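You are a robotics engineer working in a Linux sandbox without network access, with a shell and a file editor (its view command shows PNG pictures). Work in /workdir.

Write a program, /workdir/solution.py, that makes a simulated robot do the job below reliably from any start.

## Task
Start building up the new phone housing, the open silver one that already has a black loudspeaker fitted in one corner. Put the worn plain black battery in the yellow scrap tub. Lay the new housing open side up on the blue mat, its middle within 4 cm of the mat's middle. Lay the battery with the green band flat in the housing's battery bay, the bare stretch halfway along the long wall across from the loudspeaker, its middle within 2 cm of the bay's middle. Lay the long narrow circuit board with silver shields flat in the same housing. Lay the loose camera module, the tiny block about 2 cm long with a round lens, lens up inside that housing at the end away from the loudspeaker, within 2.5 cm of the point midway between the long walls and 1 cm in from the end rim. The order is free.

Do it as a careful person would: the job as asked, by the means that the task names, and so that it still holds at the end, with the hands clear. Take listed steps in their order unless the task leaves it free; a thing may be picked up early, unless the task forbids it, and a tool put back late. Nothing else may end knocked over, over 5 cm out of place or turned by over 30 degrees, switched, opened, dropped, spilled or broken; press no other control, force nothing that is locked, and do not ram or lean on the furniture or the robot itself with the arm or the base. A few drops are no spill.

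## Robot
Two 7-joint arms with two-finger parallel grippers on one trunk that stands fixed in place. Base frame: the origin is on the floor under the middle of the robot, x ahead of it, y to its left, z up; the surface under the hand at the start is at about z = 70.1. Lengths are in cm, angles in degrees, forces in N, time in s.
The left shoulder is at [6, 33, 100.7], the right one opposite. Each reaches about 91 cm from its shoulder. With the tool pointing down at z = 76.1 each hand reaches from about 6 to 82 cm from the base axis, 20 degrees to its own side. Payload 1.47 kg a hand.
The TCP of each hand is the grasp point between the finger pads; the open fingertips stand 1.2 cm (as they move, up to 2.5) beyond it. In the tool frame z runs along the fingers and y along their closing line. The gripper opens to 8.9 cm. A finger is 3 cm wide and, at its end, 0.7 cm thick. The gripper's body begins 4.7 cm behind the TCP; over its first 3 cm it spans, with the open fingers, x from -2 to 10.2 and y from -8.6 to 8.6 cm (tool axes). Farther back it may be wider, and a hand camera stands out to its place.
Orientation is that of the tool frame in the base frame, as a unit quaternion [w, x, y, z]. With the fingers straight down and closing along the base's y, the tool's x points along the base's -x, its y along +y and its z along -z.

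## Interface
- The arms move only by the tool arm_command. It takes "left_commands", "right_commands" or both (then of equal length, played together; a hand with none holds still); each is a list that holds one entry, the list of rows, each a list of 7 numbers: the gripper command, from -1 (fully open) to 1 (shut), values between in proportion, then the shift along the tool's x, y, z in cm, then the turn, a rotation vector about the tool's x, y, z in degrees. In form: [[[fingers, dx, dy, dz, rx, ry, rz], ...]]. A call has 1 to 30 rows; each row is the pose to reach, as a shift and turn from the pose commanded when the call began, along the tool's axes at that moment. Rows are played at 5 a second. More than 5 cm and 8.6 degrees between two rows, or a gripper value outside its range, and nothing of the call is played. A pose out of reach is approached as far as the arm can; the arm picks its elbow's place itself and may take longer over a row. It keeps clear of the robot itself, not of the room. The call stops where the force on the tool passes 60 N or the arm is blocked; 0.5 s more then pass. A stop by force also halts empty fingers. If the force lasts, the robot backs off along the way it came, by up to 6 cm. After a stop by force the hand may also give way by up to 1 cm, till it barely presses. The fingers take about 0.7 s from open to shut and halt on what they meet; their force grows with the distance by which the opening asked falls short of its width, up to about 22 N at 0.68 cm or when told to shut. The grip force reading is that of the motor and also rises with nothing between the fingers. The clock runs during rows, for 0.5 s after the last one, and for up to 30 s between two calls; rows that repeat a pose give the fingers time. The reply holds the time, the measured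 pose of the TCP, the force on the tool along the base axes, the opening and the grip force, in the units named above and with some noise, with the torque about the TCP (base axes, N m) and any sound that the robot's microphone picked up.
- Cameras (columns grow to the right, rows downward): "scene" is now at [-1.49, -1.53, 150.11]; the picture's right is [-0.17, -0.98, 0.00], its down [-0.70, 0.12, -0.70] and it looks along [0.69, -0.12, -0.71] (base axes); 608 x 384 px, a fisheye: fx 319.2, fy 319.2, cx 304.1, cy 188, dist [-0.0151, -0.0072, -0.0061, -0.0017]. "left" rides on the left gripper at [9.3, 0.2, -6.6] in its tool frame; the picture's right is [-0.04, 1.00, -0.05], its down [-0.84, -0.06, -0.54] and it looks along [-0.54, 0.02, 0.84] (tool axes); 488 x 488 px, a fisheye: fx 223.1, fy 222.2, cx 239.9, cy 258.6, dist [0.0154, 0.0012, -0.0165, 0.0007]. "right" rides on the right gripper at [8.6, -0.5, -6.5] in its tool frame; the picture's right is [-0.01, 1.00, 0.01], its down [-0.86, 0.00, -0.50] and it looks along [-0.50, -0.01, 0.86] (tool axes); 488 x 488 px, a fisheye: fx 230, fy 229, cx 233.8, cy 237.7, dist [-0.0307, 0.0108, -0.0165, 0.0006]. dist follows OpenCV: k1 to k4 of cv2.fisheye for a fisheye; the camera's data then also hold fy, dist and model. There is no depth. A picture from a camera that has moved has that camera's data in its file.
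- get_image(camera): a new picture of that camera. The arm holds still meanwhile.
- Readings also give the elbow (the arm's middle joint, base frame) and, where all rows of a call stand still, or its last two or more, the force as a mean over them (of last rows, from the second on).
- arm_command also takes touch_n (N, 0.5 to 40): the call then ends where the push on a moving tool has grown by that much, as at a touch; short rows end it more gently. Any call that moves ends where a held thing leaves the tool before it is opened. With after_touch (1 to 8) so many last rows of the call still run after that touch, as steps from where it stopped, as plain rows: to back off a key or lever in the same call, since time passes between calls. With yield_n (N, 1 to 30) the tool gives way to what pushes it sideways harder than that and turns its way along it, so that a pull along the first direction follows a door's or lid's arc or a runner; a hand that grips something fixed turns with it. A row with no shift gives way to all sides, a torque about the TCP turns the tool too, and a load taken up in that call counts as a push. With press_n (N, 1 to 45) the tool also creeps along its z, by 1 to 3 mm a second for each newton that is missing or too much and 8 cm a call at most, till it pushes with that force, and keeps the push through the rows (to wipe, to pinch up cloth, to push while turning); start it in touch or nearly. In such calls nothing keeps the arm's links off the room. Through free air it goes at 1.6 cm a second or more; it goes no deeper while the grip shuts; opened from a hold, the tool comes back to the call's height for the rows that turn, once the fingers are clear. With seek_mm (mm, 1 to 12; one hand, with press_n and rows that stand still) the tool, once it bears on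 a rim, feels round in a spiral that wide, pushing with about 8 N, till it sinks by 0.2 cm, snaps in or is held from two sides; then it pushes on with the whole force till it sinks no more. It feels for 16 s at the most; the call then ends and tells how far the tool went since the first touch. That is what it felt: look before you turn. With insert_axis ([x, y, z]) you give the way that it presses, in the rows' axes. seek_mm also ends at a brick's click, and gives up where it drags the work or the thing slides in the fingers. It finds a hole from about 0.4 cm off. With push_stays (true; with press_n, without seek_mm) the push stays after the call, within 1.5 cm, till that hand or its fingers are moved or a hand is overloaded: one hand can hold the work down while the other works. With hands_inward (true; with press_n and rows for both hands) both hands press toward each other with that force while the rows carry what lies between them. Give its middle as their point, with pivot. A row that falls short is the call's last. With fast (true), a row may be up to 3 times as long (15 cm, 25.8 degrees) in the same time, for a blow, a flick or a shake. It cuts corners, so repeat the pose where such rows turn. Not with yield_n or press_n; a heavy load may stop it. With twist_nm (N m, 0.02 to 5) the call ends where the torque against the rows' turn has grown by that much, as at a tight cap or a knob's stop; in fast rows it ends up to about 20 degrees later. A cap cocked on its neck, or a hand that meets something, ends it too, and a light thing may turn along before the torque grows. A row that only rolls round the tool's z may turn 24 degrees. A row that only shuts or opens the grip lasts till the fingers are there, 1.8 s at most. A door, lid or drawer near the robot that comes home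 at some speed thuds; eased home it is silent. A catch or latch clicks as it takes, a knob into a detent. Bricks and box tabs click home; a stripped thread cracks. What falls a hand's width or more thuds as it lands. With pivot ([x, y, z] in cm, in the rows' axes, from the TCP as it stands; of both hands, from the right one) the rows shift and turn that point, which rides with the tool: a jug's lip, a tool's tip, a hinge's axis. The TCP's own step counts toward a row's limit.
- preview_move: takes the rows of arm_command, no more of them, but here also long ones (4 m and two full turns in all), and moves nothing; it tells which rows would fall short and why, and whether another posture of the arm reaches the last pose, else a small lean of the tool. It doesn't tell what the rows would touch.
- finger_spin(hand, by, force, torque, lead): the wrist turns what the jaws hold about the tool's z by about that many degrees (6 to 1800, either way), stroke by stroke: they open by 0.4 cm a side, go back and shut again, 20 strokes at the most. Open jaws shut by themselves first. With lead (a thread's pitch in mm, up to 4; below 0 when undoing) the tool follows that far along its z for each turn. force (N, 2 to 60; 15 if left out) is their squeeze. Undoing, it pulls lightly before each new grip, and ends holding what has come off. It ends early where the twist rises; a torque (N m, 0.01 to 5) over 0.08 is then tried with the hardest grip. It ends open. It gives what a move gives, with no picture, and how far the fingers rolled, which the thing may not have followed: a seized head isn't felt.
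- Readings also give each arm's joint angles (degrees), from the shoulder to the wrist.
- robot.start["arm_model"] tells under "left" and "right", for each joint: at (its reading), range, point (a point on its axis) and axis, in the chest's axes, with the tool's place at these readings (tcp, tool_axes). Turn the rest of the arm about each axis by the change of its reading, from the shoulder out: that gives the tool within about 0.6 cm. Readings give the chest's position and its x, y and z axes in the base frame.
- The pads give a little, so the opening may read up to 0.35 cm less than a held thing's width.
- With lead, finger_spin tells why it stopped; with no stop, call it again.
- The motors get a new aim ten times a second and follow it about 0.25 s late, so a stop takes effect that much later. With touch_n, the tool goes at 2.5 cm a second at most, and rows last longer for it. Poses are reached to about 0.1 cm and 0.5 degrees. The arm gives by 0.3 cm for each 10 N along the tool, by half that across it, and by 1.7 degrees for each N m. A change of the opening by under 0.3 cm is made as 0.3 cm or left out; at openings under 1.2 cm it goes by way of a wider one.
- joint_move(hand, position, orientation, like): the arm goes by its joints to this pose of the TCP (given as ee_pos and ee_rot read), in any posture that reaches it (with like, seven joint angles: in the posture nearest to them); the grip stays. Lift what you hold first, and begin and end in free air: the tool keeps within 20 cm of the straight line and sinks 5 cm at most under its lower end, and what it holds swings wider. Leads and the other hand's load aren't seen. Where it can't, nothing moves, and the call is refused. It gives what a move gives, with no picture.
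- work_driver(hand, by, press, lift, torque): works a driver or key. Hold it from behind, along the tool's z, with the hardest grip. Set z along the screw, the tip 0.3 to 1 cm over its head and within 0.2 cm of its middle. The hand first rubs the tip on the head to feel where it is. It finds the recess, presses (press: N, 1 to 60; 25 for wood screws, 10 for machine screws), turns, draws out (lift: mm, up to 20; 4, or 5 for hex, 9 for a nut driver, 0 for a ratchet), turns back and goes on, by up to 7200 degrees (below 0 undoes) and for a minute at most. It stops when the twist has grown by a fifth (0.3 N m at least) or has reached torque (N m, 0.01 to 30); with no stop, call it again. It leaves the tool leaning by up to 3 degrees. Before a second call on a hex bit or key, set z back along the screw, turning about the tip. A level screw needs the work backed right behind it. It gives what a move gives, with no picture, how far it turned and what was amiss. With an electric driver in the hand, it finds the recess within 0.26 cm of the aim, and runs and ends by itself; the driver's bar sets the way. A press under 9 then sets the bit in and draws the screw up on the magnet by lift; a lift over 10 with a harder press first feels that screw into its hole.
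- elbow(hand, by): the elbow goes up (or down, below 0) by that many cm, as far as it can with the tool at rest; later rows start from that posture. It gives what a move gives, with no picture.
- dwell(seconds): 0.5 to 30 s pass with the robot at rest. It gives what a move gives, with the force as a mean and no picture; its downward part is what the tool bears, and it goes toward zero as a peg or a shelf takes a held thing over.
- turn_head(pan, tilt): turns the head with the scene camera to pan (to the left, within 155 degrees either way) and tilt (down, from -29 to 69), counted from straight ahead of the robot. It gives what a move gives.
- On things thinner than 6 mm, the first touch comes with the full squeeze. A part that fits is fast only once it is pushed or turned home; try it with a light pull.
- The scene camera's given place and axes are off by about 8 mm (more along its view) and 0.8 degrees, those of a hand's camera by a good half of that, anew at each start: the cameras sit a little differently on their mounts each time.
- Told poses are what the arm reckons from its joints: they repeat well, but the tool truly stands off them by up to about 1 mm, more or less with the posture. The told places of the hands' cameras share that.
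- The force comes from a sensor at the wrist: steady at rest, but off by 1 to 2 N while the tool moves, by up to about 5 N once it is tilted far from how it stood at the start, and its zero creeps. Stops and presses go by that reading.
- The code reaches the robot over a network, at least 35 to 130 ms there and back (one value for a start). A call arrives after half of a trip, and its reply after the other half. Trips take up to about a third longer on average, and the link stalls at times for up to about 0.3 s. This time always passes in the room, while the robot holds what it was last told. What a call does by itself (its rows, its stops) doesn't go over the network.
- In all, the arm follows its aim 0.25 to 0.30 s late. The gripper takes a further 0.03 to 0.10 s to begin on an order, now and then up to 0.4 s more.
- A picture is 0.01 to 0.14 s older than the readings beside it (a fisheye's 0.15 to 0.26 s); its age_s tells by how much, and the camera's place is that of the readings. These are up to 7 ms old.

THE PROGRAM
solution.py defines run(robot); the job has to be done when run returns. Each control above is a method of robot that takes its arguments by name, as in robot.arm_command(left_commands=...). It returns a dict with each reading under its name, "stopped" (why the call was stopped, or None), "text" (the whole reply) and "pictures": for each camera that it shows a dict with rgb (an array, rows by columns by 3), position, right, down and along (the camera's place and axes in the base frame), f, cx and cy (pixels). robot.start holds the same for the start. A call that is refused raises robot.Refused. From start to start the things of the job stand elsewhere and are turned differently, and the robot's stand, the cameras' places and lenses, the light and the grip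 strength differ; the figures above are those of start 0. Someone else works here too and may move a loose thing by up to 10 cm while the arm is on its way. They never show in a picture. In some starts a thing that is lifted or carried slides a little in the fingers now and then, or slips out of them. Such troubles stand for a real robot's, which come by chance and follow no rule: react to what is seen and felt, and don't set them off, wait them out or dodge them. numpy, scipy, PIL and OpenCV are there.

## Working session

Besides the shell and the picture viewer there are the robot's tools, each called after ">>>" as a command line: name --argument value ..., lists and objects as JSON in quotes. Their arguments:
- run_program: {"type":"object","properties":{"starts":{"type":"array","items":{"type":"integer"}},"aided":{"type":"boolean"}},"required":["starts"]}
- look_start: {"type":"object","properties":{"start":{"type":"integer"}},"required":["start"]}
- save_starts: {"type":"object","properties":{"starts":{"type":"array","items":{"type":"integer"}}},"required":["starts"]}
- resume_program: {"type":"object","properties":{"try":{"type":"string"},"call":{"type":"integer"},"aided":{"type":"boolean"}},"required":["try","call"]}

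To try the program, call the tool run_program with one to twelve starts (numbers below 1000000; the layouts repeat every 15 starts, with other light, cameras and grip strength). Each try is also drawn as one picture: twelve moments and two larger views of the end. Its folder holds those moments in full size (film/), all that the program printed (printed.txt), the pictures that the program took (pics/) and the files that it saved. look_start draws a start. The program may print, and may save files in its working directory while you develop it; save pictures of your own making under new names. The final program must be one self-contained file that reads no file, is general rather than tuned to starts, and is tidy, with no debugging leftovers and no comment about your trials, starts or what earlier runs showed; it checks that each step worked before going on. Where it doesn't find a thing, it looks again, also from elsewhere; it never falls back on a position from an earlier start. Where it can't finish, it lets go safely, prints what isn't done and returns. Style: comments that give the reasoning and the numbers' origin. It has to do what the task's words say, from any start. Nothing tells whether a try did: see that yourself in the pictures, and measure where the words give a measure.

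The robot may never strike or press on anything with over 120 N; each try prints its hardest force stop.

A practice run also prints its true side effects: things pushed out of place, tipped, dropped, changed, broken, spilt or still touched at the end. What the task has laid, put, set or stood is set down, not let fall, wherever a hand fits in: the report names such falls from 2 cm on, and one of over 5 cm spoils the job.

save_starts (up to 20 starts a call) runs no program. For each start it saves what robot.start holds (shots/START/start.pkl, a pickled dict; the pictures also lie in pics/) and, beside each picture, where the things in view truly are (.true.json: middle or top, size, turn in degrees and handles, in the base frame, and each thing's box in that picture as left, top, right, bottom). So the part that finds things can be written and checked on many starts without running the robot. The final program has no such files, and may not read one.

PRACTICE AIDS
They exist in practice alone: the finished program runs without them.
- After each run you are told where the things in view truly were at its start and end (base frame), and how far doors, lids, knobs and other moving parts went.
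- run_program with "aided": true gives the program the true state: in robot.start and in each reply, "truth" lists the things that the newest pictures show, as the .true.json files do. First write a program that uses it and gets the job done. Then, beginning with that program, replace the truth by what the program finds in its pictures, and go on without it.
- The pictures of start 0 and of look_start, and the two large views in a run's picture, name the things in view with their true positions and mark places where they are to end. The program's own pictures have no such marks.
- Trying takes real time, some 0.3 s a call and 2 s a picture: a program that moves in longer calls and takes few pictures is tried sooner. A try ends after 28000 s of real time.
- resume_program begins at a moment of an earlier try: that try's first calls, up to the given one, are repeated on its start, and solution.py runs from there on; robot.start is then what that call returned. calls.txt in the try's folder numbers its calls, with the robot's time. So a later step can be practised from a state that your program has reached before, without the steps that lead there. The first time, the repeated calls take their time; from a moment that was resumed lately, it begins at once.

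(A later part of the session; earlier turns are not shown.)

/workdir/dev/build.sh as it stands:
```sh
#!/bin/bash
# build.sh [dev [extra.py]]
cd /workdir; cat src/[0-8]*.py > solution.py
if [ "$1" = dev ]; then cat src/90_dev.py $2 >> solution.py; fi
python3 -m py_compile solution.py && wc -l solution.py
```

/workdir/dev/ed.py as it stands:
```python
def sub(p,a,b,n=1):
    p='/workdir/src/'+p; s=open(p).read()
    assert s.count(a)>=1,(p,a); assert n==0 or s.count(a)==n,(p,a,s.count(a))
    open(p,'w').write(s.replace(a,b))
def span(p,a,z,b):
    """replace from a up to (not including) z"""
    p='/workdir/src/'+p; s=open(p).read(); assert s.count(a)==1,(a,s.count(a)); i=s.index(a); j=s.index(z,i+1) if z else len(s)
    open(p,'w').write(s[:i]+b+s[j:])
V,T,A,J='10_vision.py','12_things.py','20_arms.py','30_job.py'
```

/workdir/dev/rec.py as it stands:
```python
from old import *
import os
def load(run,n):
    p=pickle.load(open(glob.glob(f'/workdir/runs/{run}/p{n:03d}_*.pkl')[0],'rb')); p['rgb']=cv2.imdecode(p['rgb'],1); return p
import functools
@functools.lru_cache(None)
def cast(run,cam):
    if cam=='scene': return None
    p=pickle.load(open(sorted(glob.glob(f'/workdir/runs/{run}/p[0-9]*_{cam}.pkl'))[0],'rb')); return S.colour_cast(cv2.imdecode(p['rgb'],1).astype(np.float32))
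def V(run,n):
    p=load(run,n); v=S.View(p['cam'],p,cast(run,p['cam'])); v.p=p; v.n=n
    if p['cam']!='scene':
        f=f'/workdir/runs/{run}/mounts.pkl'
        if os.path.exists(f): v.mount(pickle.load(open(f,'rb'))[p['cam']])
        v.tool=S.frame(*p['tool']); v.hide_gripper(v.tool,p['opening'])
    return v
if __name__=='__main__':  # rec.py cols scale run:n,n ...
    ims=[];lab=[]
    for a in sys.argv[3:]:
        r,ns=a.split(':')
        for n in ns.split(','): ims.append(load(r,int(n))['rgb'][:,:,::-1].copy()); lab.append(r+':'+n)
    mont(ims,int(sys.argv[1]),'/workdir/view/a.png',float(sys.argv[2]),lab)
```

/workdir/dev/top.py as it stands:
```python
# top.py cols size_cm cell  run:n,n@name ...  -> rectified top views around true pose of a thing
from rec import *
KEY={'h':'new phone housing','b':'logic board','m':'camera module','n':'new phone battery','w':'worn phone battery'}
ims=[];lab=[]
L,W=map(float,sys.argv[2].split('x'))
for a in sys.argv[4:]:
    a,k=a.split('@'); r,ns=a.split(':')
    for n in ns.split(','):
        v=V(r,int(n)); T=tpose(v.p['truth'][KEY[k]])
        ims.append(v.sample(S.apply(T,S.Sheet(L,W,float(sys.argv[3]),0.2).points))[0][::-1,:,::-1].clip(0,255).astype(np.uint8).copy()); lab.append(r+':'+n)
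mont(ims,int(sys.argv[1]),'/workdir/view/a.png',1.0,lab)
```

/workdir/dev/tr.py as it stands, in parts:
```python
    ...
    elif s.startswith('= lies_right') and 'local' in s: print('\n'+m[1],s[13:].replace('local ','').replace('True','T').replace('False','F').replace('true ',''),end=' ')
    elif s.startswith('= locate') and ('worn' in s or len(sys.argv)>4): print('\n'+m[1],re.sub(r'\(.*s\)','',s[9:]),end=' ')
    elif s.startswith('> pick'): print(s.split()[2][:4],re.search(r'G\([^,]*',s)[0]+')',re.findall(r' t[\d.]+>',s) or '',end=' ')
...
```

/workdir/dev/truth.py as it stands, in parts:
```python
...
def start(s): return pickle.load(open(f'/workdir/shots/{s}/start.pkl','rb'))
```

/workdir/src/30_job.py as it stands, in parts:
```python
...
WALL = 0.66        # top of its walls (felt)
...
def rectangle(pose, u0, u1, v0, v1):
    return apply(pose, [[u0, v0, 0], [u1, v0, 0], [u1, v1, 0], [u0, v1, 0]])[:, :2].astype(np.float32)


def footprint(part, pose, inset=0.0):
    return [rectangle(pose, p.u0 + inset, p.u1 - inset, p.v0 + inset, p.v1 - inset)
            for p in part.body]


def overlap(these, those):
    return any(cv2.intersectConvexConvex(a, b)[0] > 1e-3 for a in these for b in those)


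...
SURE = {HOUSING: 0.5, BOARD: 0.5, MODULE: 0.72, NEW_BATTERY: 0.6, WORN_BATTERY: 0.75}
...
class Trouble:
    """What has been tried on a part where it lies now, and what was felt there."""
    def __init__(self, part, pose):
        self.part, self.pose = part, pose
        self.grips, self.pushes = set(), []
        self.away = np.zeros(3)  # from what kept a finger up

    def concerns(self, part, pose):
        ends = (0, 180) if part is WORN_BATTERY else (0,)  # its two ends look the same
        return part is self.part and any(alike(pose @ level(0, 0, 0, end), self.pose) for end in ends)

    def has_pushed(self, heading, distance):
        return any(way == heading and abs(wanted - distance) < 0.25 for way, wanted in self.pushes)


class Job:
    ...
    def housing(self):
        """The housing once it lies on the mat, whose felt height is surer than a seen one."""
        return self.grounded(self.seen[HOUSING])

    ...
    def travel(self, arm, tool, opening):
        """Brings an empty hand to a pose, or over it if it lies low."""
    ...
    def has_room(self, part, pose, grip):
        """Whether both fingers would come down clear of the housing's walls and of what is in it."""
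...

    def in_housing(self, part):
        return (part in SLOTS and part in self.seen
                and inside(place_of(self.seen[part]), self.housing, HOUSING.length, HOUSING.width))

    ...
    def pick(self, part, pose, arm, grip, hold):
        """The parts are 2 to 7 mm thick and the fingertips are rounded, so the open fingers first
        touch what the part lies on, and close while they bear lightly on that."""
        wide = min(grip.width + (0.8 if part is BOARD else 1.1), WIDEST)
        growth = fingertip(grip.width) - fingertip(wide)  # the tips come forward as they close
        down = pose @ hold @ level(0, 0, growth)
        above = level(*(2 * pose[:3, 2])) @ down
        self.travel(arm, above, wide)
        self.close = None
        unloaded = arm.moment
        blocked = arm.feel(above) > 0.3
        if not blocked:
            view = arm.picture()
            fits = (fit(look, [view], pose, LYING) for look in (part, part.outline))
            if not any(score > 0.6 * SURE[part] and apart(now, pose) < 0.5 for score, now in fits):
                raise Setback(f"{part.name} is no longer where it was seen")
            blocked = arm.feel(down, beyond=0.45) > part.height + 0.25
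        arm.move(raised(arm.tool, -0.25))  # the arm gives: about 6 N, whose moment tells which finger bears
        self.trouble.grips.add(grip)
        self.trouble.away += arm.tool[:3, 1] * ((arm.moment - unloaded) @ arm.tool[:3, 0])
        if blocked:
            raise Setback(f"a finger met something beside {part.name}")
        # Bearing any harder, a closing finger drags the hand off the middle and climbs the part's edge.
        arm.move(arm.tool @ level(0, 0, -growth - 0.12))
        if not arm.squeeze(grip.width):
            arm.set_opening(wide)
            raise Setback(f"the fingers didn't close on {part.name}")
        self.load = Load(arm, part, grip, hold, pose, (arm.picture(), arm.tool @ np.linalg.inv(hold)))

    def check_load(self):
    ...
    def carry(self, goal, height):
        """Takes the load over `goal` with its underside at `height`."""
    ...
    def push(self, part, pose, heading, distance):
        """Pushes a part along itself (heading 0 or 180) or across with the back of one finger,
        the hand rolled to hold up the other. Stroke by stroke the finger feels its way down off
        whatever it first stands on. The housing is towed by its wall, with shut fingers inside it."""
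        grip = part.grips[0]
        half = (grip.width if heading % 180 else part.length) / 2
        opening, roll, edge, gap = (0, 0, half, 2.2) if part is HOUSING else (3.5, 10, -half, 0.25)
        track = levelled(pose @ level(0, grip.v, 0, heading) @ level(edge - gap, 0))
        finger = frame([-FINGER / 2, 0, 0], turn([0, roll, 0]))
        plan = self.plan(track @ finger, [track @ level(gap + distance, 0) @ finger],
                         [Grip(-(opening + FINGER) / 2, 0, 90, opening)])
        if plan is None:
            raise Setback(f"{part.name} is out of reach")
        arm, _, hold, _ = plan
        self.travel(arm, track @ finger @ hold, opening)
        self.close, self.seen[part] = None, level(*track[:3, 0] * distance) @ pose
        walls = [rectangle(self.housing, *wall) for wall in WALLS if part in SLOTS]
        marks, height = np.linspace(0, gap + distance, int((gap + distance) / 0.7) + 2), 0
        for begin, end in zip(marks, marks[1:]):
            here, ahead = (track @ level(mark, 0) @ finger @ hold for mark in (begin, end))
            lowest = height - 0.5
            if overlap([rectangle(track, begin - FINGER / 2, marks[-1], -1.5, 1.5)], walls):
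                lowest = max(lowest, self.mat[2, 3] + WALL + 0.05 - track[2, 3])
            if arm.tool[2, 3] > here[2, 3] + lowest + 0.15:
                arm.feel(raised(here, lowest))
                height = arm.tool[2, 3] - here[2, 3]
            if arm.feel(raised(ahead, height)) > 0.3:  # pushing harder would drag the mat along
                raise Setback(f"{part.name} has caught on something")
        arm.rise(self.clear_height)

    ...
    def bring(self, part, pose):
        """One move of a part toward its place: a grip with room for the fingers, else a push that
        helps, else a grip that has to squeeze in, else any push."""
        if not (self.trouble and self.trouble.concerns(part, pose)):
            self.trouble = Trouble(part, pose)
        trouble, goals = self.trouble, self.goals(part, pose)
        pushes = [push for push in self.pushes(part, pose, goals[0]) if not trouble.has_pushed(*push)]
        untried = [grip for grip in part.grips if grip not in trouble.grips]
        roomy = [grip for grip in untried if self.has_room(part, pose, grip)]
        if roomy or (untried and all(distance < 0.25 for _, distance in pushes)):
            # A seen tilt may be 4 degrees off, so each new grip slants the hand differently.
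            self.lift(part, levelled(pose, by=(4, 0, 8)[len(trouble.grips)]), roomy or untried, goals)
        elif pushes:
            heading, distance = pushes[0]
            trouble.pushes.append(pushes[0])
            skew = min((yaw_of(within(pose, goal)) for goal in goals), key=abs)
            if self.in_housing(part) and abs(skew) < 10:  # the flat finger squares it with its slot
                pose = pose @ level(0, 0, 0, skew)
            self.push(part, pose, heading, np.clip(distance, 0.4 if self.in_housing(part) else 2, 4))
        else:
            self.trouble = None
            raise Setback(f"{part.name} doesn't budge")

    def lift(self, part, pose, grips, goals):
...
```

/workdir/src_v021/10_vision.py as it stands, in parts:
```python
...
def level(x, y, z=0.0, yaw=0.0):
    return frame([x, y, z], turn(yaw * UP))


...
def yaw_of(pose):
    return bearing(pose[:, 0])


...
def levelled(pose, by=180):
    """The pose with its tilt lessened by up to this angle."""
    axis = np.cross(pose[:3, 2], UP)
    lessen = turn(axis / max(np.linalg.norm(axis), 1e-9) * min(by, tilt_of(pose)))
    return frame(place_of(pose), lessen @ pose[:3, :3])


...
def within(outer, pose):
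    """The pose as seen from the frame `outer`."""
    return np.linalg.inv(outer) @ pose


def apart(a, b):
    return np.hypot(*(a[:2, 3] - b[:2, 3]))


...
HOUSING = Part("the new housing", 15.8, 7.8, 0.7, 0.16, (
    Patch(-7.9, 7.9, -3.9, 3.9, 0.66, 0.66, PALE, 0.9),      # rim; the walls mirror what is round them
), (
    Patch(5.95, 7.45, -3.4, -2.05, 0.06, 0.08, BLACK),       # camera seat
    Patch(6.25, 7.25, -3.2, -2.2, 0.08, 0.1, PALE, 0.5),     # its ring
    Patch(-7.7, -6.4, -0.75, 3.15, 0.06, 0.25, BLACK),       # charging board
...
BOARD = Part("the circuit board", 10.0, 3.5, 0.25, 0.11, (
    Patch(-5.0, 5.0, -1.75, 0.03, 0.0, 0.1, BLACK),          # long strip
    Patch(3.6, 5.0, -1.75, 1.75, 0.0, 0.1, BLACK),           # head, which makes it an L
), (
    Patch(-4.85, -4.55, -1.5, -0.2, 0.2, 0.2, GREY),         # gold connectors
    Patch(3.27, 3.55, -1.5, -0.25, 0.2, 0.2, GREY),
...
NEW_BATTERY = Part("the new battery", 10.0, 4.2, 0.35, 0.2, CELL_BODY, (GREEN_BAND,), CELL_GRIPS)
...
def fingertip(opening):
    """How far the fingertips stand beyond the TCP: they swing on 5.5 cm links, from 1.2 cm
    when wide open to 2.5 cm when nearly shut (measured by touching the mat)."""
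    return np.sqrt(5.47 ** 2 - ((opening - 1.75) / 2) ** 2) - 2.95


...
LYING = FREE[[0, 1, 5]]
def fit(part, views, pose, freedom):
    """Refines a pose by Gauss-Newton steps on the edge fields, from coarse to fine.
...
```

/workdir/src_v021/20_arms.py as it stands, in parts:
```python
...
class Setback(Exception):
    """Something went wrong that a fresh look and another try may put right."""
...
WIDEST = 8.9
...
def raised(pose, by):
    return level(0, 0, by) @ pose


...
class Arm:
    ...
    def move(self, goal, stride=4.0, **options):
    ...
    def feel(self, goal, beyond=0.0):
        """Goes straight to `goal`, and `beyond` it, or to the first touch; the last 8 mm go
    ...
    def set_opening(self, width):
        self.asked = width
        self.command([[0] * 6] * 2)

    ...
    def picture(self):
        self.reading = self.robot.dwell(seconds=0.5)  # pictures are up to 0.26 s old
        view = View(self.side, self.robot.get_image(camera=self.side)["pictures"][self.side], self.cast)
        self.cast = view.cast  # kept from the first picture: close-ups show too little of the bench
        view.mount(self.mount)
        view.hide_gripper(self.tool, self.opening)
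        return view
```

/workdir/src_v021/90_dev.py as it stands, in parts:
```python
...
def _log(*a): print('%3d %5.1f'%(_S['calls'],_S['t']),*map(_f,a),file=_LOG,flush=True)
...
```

View /workdir/runs/024_start162/film.png

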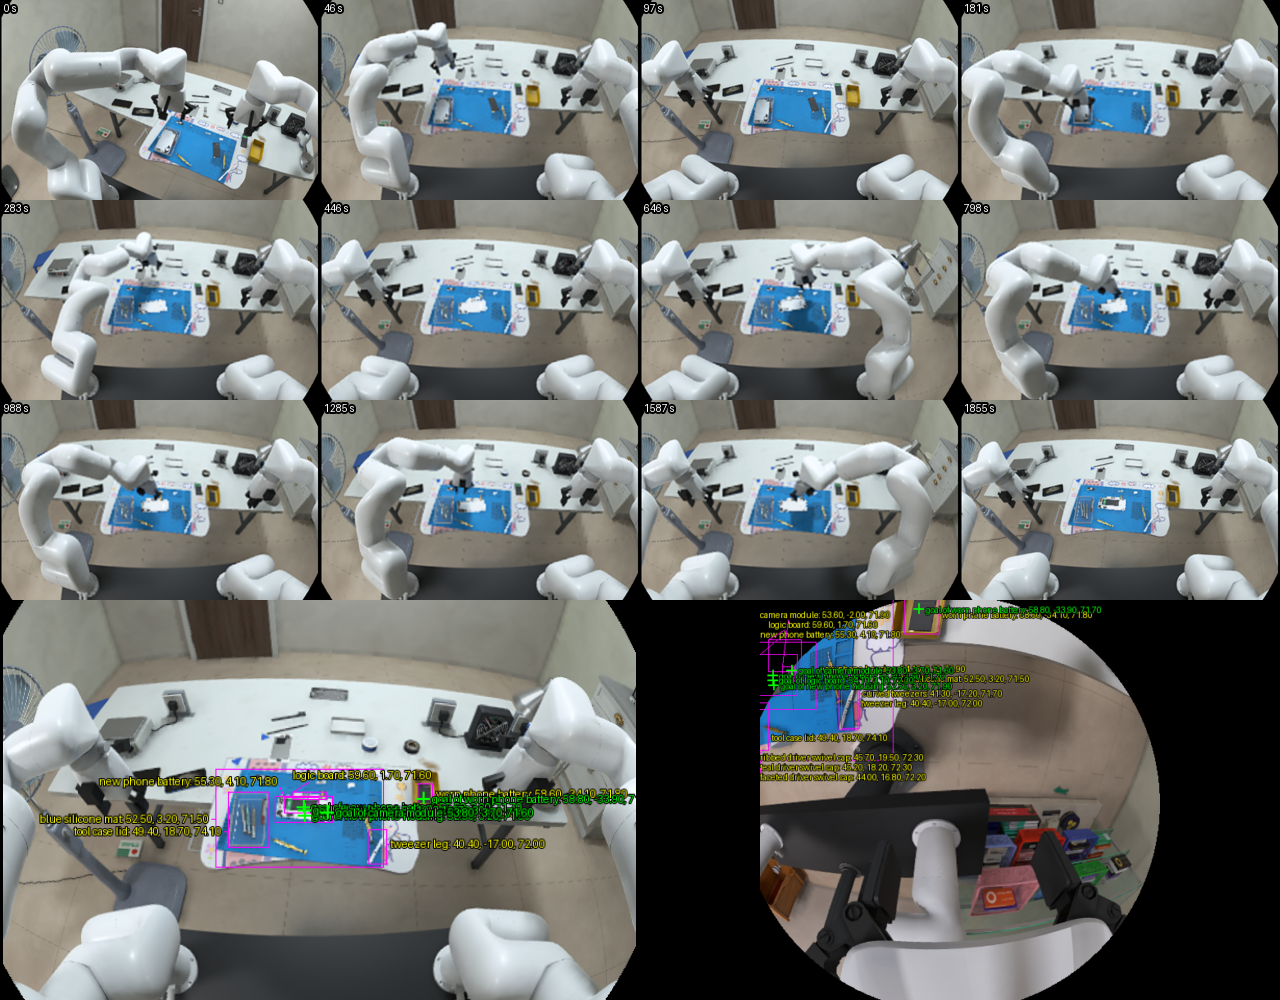

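```bash
cd /workdir && grep -n 'fit circuit board' runs/024_start162/log.txt | awk '{print $1,$2,$6,$7,$8,$9}' | uniq -f2 | head -12; grep -n 'fit circuit board' runs/024_start165/log.txt | awk '{print $1,$2,$6,$7,$8,$9}' | uniq -f2 | head -5
```

```text
208:207 288.0 [v46 v47 v48] 3
210:207 288.0 [v46 v47 v48] 4
211:207 288.0 [v46 v47 v48] 6
218:211 296.6 [v49] 3 -> [0.85
245:242 333.4 [v54 v55 v56] 3
246:242 333.4 [v54 v55 v56] 4
247:242 333.4 [v54 v55 v56] 6
248:242 333.4 [v54 v55 v56] 3
249:242 333.4 [v54 v55 v56] 4
250:242 333.4 [v54 v55 v56] 6
279:259 359.5 [v60] 3 -> [0.70
302:286 387.0 [v64 v65 v66] 3
234:243 349.4 [v56 v57 v58] 3
236:243 349.4 [v56 v57 v58] 4
237:243 349.4 [v56 v57 v58] 6
244:247 357.6 [v59] 3 -> [0.88
267:274 385.7 [v63 v64 v65] 3
```

```bash
cd /workdir/dev && python3 top.py 2 20x14 0.035 024_start162:54,55@b 024_start165:56,57@b
```

```text
(no output)
```

View /workdir/view/a.png

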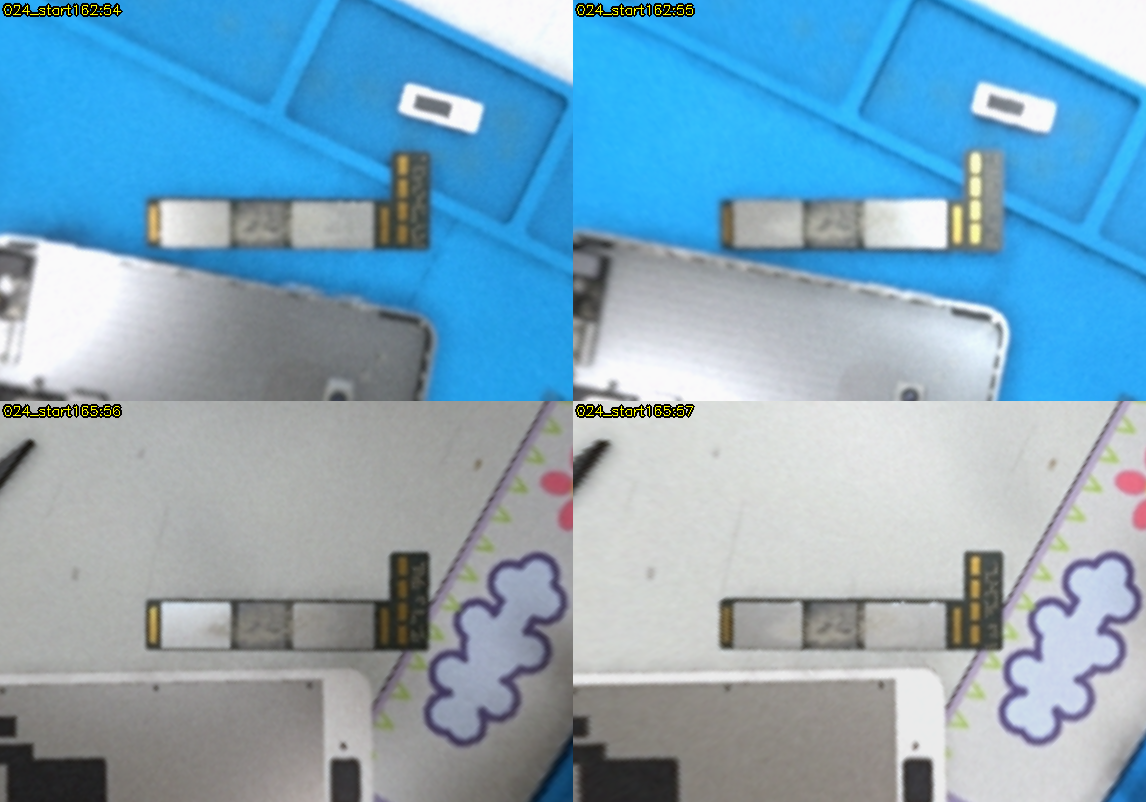

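```bash
cd /workdir && grep -E 'locate  (new housing|circuit)|> push|> pick|PRINT' runs/024_start162/log.txt | awk '$1>=296 && $1<=720' | sed 's/(.*s)//; s/ERR.*//; s/= locate//' | cut -c1-110; awk '$1>=468 && $1<=478' runs/024_start162/log.txt | grep -v ' fit ' | sed 's/el \[.*//' | cut -c1-130
```

```text
296 399.5   new housing -> <52.28 2.95 71.46 y-82.2 t0.0>  
296 399.5 > pick  circuit board <59.34 1.98 71.70 y-72.8 t0.0> left G(1.7,-0.87,0,1.75) <1.70 -0.87 2.52 y0.0 
309 422.8 PRINT Trying again: the fingers didn't close on the circuit board
319 432.4   new housing -> <52.20 3.00 71.40 y-82.1 t0.0>  
328 441.4   circuit board -> <58.84 1.82 71.64 y-74.2 t6.4>  
338 454.0   new housing -> <52.25 2.93 71.46 y-82.1 t0.0>  
338 454.0 > push  circuit board <58.84 1.82 71.64 y-74.2 t6.4> 90 2.00
360 490.8   new housing -> <53.54 3.10 71.46 y-78.7 t0.0>  
369 500.6   circuit board -> <59.60 1.99 71.69 y-78.5 t0.0>  
379 514.5   new housing -> <53.59 3.04 71.48 y-78.4 t0.0>  
379 514.5 > push  circuit board <59.60 1.99 71.69 y-78.5 t0.0> 0 2.00
397 545.4   new housing -> <53.52 3.00 71.48 y-78.6 t0.0>  
406 554.7   circuit board -> <59.61 2.00 71.69 y-78.5 t0.0>  
415 563.3   new housing -> <53.51 2.99 71.48 y-78.6 t0.0>  
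415 563.3 > pick  circuit board <59.61 2.00 71.69 y-78.5 t0.0> left G(-3,-0.87,0,1.75) <-3.00 -0.87 2.52 y0.0 
434 600.4 PRINT Trying again: the new housing has moved
449 620.2   new housing -> <53.80 3.07 71.48 y-78.8 t0.0>  
458 629.2   circuit board -> <59.82 2.12 71.76 y-78.6 t0.0>  
468 642.8   new housing -> <53.86 3.09 71.48 y-78.7 t0.0>  
468 642.8 > push  circuit board <59.82 2.12 71.76 y-78.6 t0.0> 180 2.00
486 673.2   new housing -> <53.27 4.77 71.48 y-77.4 t0.0>  
486 673.2   circuit board -> <59.74 2.10 71.55 y-79.4 t0.0>  
486 673.2   new housing -> <53.27 4.77 71.48 y-77.4 t0.0>  
486 673.2 > push  circuit board <59.74 2.10 71.55 y-79.4 t0.0> 0 2.00
505 713.6   new housing -> <53.63 2.91 71.50 y-78.6 t0.0>  
514 723.0   circuit board -> <59.87 2.12 71.73 y-78.6 t8.6>  
523 733.0   new housing -> <53.62 2.90 71.50 y-78.4 t0.0>  
523 733.0 > push  circuit board <59.87 2.12 71.73 y-78.6 t8.6> -90 2.00
543 763.2   new housing -> <51.77 2.54 71.45 y-79.4 t0.0>  
543 763.2   circuit board -> <57.70 1.64 71.41 y-79.2 t8.6>  
543 763.2   new housing -> <51.78 2.54 71.45 y-79.5 t0.0>  
543 763.2 > push  circuit board <57.70 1.64 71.41 y-79.2 t8.6> 90 2.00
562 796.6   new housing -> <51.88 2.62 71.39 y-78.8 t0.0>  
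571 803.9   circuit board -> <57.83 1.69 71.54 y-78.6 t0.0>  
581 818.3   new housing -> <51.92 2.58 71.48 y-78.7 t0.0>  
581 818.3 > push  circuit board <57.83 1.69 71.54 y-78.6 t0.0> 0 2.00
600 848.7   new housing -> <52.26 0.59 71.46 y-79.7 t0.0>  
610 863.9   circuit board -> <58.04 1.68 71.48 y-78.9 t0.0>  
620 879.1   new housing -> <52.28 0.70 71.48 y-79.5 t0.0>  
620 879.1 > pick  circuit board <58.04 1.68 71.48 y-78.9 t0.0> left G(0.3,-0.87,0,1.75) <0.30 -0.87 2.52 y0.0 
633 900.9 PRINT Trying again: the fingers didn't close on the circuit board
643 909.8   new housing -> <53.07 1.22 71.48 y-87.5 t0.0>  
652 923.5   circuit board -> <58.82 2.03 71.57 y-87.5 t0.0>  
662 936.1   new housing -> <53.17 1.24 71.49 y-87.2 t0.0>  
662 936.1 > pick  camera module <53.60 -3.50 71.68 y-136.7 t0.0> right G(-0.46,0,0,0.92) <-0.46 0.00 2.50 y180
696 981.5   new housing -> <52.76 1.58 71.39 y-87.5 t0.0>  
696 981.5   new housing -> <52.76 1.58 71.39 y-87.5 t0.0>  
705 993.8   circuit board -> <58.84 2.06 71.57 y-87.9 t0.0>  
716 1007.3   new housing -> <52.81 1.52 71.44 y-87.4 t0.0>  
716 1007.3 > push  circuit board <58.84 2.06 71.57 y-87.9 t0.0> 90 2.00
468 642.8 = locate  new housing -> <53.86 3.09 71.48 y-78.7 t0.0> (0.3s) ERR [0.02 0.06 0.03] yaw 0.3 truetilt 0
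468 642.8 = lies_right  new housing <53.86 3.09 71.48 y-78.7 t0.0> -> True (0.0s) 
468 642.8 = locate  camera module -> <54.87 -1.75 71.66 y-169.2 t0.0> (0.1s) ERR [-0.08 -0.04  0.06] yaw -0.2 truetilt 0
468 642.8 = lies_right camera module True local <4.94 0.05 0.18 y-90.5 t0.0> true <5.00 0.05 0.15 y-90.0 t0.0> 0
468 642.8 = lies_right circuit board False local <2.11 5.66 0.28 y0.1 t0.0> true <2.13 5.70 0.10 y-0.0 t0.0> 3
468 642.8 > push  circuit board <59.82 2.12 71.76 y-78.6 t0.0> 180 2.00
469 645.8       . arm_c r [60.34 -5.13 80.41] o 3.48 F [-0.1 -0.5 -0.7] M [ 0.05 -0.02  0.02] 
470 650.8       . arm_c r [60.46 -5.19 75.02] o 3.48 F [-0.9 -1.2  1.7] M [ 0.13 -0.03  0.05] 
470 650.8 = feel right <60.40 -5.15 74.97 y11.4 t10.0> -> 0.05 (0.0s) 
471 652.6       . arm_c r [60.26 -4.56 74.9 ] o 3.48 F [-0.2 -1.2  1.9] M [0.04 0.02 0.03] 
471 652.6 = feel right <60.29 -4.60 75.02 y11.4 t10.0> -> -0.05 (0.0s) 
472 654.2       . arm_c r [60.21 -4.07 75.03] o 3.48 F [-0.2 -1.   0.3] M [ 0.08 -0.04  0.03] 
472 654.2 = feel right <60.18 -4.05 75.02 y11.4 t10.0> -> 0.02 (0.0s) 
473 655.8       . arm_c r [60.06 -3.55 75.04] o 3.48 F [ 0.5 -1.4  1.5] M [ 0.09 -0.02  0.02] 
473 655.8 = feel right <60.07 -3.50 75.02 y11.4 t10.0> -> 0.05 (0.0s) 
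474 657.6       . arm_c r [60.   -2.9  75.01] o 3.48 F [ 0.  -1.2  1.5] M [0.03 0.05 0.01] 
474 657.6 = feel right <59.96 -2.94 75.02 y11.4 t10.0> -> -0.04 (0.0s) 
475 659.1       . arm_c r [59.97 -2.94 80.27] o 3.48 F [ 0.1 -0.6 -0.7] M [0.06 0.01 0.01] 
476 663.1       . arm_c r [ 31.94 -37.96 102.96] o 3.48 F [-0.2 -0.3 -0.7] M [ 0.03 -0.03  0.  ] 
477 664.2       . elbow l [ 32.    38.03 102.86] o 8.84 F [ 0.3 -0.1  0.1] M [0.01 0.03 0.  ] 
477 664.2    ! left hand out of reach, approached as far as the arm can: row 1
478 667.8       . arm_c l [49.75  5.79 80.22] o 8.84 F [-0.2  0.1 -0.6] M [-0.03 -0.06  0.01] 
```

```bash
cd /workdir && sed -n 1,75p runs/022_start152/log.txt | sed 's/el \[.*//; s/ *\. arm_c r//; s/M \[.*//' | cut -c1-100 | awk '{$2="";print}' | paste - - | column -t -s$'\t' | cut -c1-170; ls dev/x*.py; ls runs/022_start152
```

```text
dev/x1.py
dev/x2.py
dev/x3.py
dev/x4.py
dev/x5.py
dev/x6.py
dev/x7.py
dev/x8.py
calls.txt
film
film.png
log.txt
p000_right.pkl
p001_right.pkl
p002_right.pkl
p003_right.pkl
p004_right.pkl
p005_right.pkl
p006_right.pkl
p007_right.pkl
p008_right.pkl
p009_right.pkl
p010_right.pkl
p011_right.pkl
p012_right.pkl
p013_right.pkl
pics
printed.txt
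solution.pybash: column: command not found
```

```bash
cd /workdir && grep -v '= feel' runs/022_start152/log.txt | sed -n 1,66p | sed 's/el \[.*//; s/ *\. arm_c r//; s/M \[.*//' | awk '{$2="";print}' | cut -c1-75 | paste - -
```

```text
3  [50.19 -0.74 74.12] o 5.29 F [ 0.7 -0.3 -0.1]	4  [50.08 -0.87 73.11] o 5.29 F [ 0.1 -0.3 0.5]
5  [50.08 -0.85 73.11] o 5.29 F [ 0. -0.4 0.4]	6  [50.1 -0.82 73.06] o 5.37 F [-2.6 -2.5 7.7]
7  [50.1 -0.84 73.07] o 5.32 F [-2.1 -1.1 6.1]	8  [50.15 -0.75 73.14] o 5.00 F [-1.9 -1.6 6.9]
9  [50.19 -0.77 73.19] o 4.56 F [ 0. -0.3 7. ]	10  [50.21 -0.77 73.23] o 4.24 F [-0.4 -1.6 7.9]
11  [50.23 -0.76 73.24] o 4.21 F [-1.5 -2.6 10.2]	12  [50.23 -0.76 73.24] o 4.21 F [-1.2 -2.3 9.8]
13  [50.21 -0.77 73.24] o 5.32 F [ 0.5 -0.4 -0.2]	14  [50.04 -0.91 73.7 ] o 5.32 F [ 0.6 -0.4 0.1]
16  [50.14 -0.66 74.04] o 5.32 F [ 0.6 -0.3 -0.2]	17  [50.14 -0.63 73.09] o 5.32 F [ 0.4 -0.7 0.8]
18  [50.13 -0.63 73.09] o 5.32 F [ 0.4 -0.7 0.6]	19  [50.14 -0.59 73.07] o 5.37 F [-2. -2.6 7.6]
20  [50.14 -0.61 73.08] o 5.37 F [-1.3 -1.4 5.9]	21  [50.15 -0.54 73.15] o 5.00 F [-1.3 -1.9 6.6]
22  [50.18 -0.51 73.19] o 4.67 F [-0.8 -0.8 6.1]	23  [50.31 -0.44 73.44] o 4.32 F [-0.5 0.1 3.6]
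23  ! stopped in row 2 (right hand): the force on the tool passed its limit	24  [50.34 -0.44 73.57] o 3.92 F [ 0.2 -0.7 1.8]
24  ! stopped in row 3 (right hand): the held thing left the tool; the comm	25  [50.34 -0.42 73.63] o 3.43 F [ 0.3 -0.5 2.6]
26  [50.33 -0.41 73.56] o 5.32 F [ 0.5 -0.2 -0.4]	27  [50.29 -0.45 74.54] o 5.32 F [ 0.2 -0.5 -0.3]
29  [50.01 -0.23 74. ] o 5.32 F [ 0.2 -0.1 0.1]	30  [49.85 -0.28 73.08] o 5.37 F [ 0.1 -0.4 0.4]
31  [49.84 -0.27 73.08] o 5.37 F [ 0.1 -0.3 0.4]	32  [49.83 -0.29 73.2 ] o 5.32 F [ 0.2 -0.5 0.2]
33  [49.83 -0.29 73.2 ] o 5.05 F [ 0.4 -0.6 0.1]	34  [49.83 -0.29 73.2 ] o 4.64 F [ 0. -0.5 0.2]
35  [49.84 -0.3 73.23] o 4.35 F [ 0.5 -1.2 1. ]	36  [49.84 -0.29 73.27] o 4.21 F [ 0.2 -0.4 0.1]
37  [49.85 -0.28 73.27] o 4.21 F [-0.3 -1. 3. ]	38  [49.84 -0.28 73.16] o 5.32 F [ 0.2 -0.3 -0.2]
39  [49.87 -0.33 74.18] o 5.32 F [0.4 0.1 0. ]	41  [49.85 -0.3 74.07] o 5.32 F [ 0.7 0. -0.2]
42  [49.91 -0.35 73.07] o 5.32 F [ 0.5 -0.2 0.3]	43  [49.91 -0.35 73.07] o 5.32 F [ 0.3 -0.6 0.6]
44  [49.99 -0.34 73.25] o 5.32 F [ 0.3 -0.4 -0.4]	45  [49.91 -0.34 73.3 ] o 5.00 F [ 0.6 -0.4 -0.4]
46  [49.92 -0.34 73.2 ] o 4.59 F [ 0.6 -0.3 0.4]	47  [49.93 -0.33 73.23] o 4.32 F [1.2 0.2 0.8]
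48  [49.93 -0.3 73.22] o 4.35 F [-1.7 -2.4 8.1]	49  [49.98 -0.27 73.25] o 4.21 F [-2.5 -1.4 9.8]
50  [50.15 -0.19 73.58] o 3.67 F [-1.9 -2.7 13.6]	51  [50.13 -0.17 73.55] o 5.29 F [ 0.6 -0.3 -0.2]
52  [50.01 -0.32 73.77] o 5.29 F [ 0.7 -0.4 -0.3]	54  [49.94 0.47 74. ] o 5.29 F [ 0.7 -0.5 -0.4]
55  [50.06 0.38 73.11] o 5.29 F [ 0.6 -0.3 0.2]	56  [50.01 0.42 73.1 ] o 5.29 F [ 0.3 -0.6 0.8]
57  [49.99 0.43 73.23] o 5.29 F [ 0.8 -0.2 -0.2]	58  [49.98 0.43 73.23] o 5.00 F [ 0.6 -0.1 -0.2]
59  [49.98 0.43 73.23] o 4.67 F [ 0.6 -0.1 0. ]	60  [49.99 0.44 73.26] o 4.29 F [ 0.4 -0.1 0.3]
61  [49.96 0.53 73.21] o 4.43 F [-6. -4.3 15.3]	62  [50. 0.56 73.26] o 4.21 F [-3.8 -3.5 14.7]
63  [50.01 0.57 73.26] o 4.21 F [-3.1 -3. 13.7]	64  [49.99 0.52 73.26] o 5.32 F [ 0.3 -0.1 -0.1]
65  [50. 0.4 73.36] o 5.32 F [ 0.4 -0.2 0.1]	67  [50.06 0.44 74.1 ] o 5.32 F [ 0.8 -0.7 -0.2]
68  [50.1 0.65 73.07] o 5.32 F [ 0.2 -0.4 0.2]	69  [50.09 0.61 73.07] o 5.32 F [ 0.1 -0.7 0.7]
70  [50.09 0.64 73.05] o 5.37 F [-2.2 -2.4 7.2]	71  [50.09 0.62 73.06] o 5.32 F [-1.5 -1.1 5.6]
```

```bash
cd /workdir && cp -r src src_v024 && cd dev && cat > e25.py <<'EOF'
from ed import *
span(J,'''        wide = min(grip.width + (0.8''','''        arm.move(raised(arm.tool, -0.25))''','''        wide, snug = min(grip.width + (0.8 if part is BOARD else 1.1), WIDEST), grip.width + 0.35

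        def tips_at(height, opening):  # over the part's underside; the tips come forward as they close
            return pose @ level(0, 0, height) @ hold @ level(0, 0, fingertip(grip.width) - fingertip(opening))

        self.travel(arm, tips_at(2, wide), wide)
        self.close = None
        unloaded = arm.moment
        blocked = arm.feel(tips_at(2, wide)) > 0.3
        if not blocked:
            view = arm.picture()
            fits = (fit(look, [view], pose, LYING) for look in (part, part.outline))
            if not any(score > 0.6 * SURE[part] and apart(now, pose) < 0.5 for score, now in fits):
                raise Setback(f"{part.name} is no longer where it was seen")
            height = arm.feel(tips_at(0, wide), beyond=0.3)
            arm.move(tips_at(height + 0.05, snug))
            arm.set_opening(snug)  # takes a finger off a neighbour or a ridge that it has landed on
            blocked = arm.feel(tips_at(-0.55, snug)) - 0.55 > part.height + 0.25
''')
sub(J,'''        arm.move(arm.tool @ level(0, 0, -growth - 0.12))
''','''        arm.move(arm.tool @ level(0, 0, fingertip(snug) - fingertip(grip.width) - 0.1))
''')
sub(J,'''        self.grips, self.pushes = set(), []
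''','''        self.grips, self.pushes, self.towed = set(), [], False
''')
sub(J,'''self.mat[2, 3] + WALL + 0.05 - track[2, 3])''','''self.mat[2, 3] + WALL + 0.17 - track[2, 3])''')
sub(J,'''    def in_housing(self, part):
''','''    def hems_in(self, part, pose):
        """Whether a part lies on the mat too near the housing for a finger to get between them."""
        outline = rectangle(self.housing, *astuple(HOUSING.body[0])[:4])
        return not (self.has_room(part, pose, part.grips[0]) or overlap(footprint(part, pose, inset=0.3), [outline]))

    def in_housing(self, part):
'''.replace('''        outline = rectangle(self.housing, *astuple(HOUSING.body[0])[:4])
        return not (self.has_room(part, pose, part.grips[0]) or overlap(footprint(part, pose, inset=0.3), [outline]))
''','''        return not (all(self.has_room(part, pose, grip) for grip in part.grips)
                    or overlap(footprint(part, pose, inset=0.25), footprint(HOUSING, self.housing)))
'''))
span(J,'''        """One move of a part toward its place''','''        elif pushes:''','''        """One move of a part toward its place: a grip with room for the fingers, else a tow or a
        push that helps, else a grip that has to squeeze in, else any push."""
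        if not (self.trouble and self.trouble.concerns(part, pose)):
            self.trouble = Trouble(part, pose)
        trouble, goals = self.trouble, self.goals(part, pose)
        pushes = [push for push in self.pushes(part, pose, goals[0]) if not trouble.has_pushed(*push)]
        untried = [grip for grip in part.grips if grip not in trouble.grips]
        roomy = [grip for grip in untried if self.has_room(part, pose, grip)]
        if not (roomy or trouble.towed) and self.hems_in(part, pose):
            trouble.grips, trouble.towed = set(), True
            away = -np.copysign(90, within(self.housing, pose)[1, 3])
            self.push(HOUSING, self.housing, away, 1.4)  # it was laid with 1.6 cm of bare mat beside it
        elif roomy or (untried and all(distance < 0.25 for _, distance in pushes)):
            # A seen tilt may be 4 degrees off, so each new grip slants the hand differently.
            self.lift(part, levelled(pose, by=(4, 0, 8)[len(trouble.grips)]), roomy or untried, goals)
''')
EOF
python3 e25.py && cat > x9.py <<'EOF'
# deliberately lay board / battery right beside the housing's wall
_approach=Job.approach; _todo={BOARD:1,NEW_BATTERY:1}; _deliver=Job.deliver
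def _d(self,goal,height):
    load=self.load
    if _todo.get(load.part):
        _todo[load.part]-=1
        rng=np.random.default_rng(int(self.robot.start['pictures']['scene']['rgb'].sum())%100000+len(load.part.name))
        loc=within(self.housing,goal); gap=rng.uniform(-0.1,0.7); yaw=rng.uniform(-5,5)
        spot=self.housing@level(loc[0,3]+rng.uniform(-2,2),3.9+load.part.width/2+gap,0,yaw_of(loc)+yaw)
        self.carry(spot,height); self.carry(spot,spot[2,3]+rng.uniform(1.1,2.5)); _log('PRINT test drop',load.part,gap)
        load.arm.set_opening(min(load.grip.width+0.6,8.9)); load.arm.set_opening(load.grip.width-0.8); self.check_load()
    return _deliver(self,goal,height)
Job.deliver=_d
EOF
cd .. && dev/build.sh dev dev/x9.py
```

```text
1666 solution.py
```

```bash
cd /workdir && grep -n 'hems_in\|snug' solution.py | head && tail -3 solution.py | cut -c1-100
```

```text
1193:    def hems_in(self, part, pose):
1222:        wide, snug = min(grip.width + (0.8 if part is BOARD else 1.1), WIDEST), grip.width + 0.35
1237:            arm.move(tips_at(height + 0.05, snug))
1238:            arm.set_opening(snug)  # takes a finger off a neighbour or a ridge that it has landed on
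1239:            blocked = arm.feel(tips_at(-0.55, snug)) - 0.55 > part.height + 0.25
1246:        arm.move(arm.tool @ level(0, 0, fingertip(snug) - fingertip(grip.width) - 0.1))
1455:        if not (roomy or trouble.towed) and self.hems_in(part, pose):
        load.arm.set_opening(min(load.grip.width+0.6,8.9)); load.arm.set_opening(load.grip.width-0.8
    return _deliver(self,goal,height)
Job.deliver=_d
```

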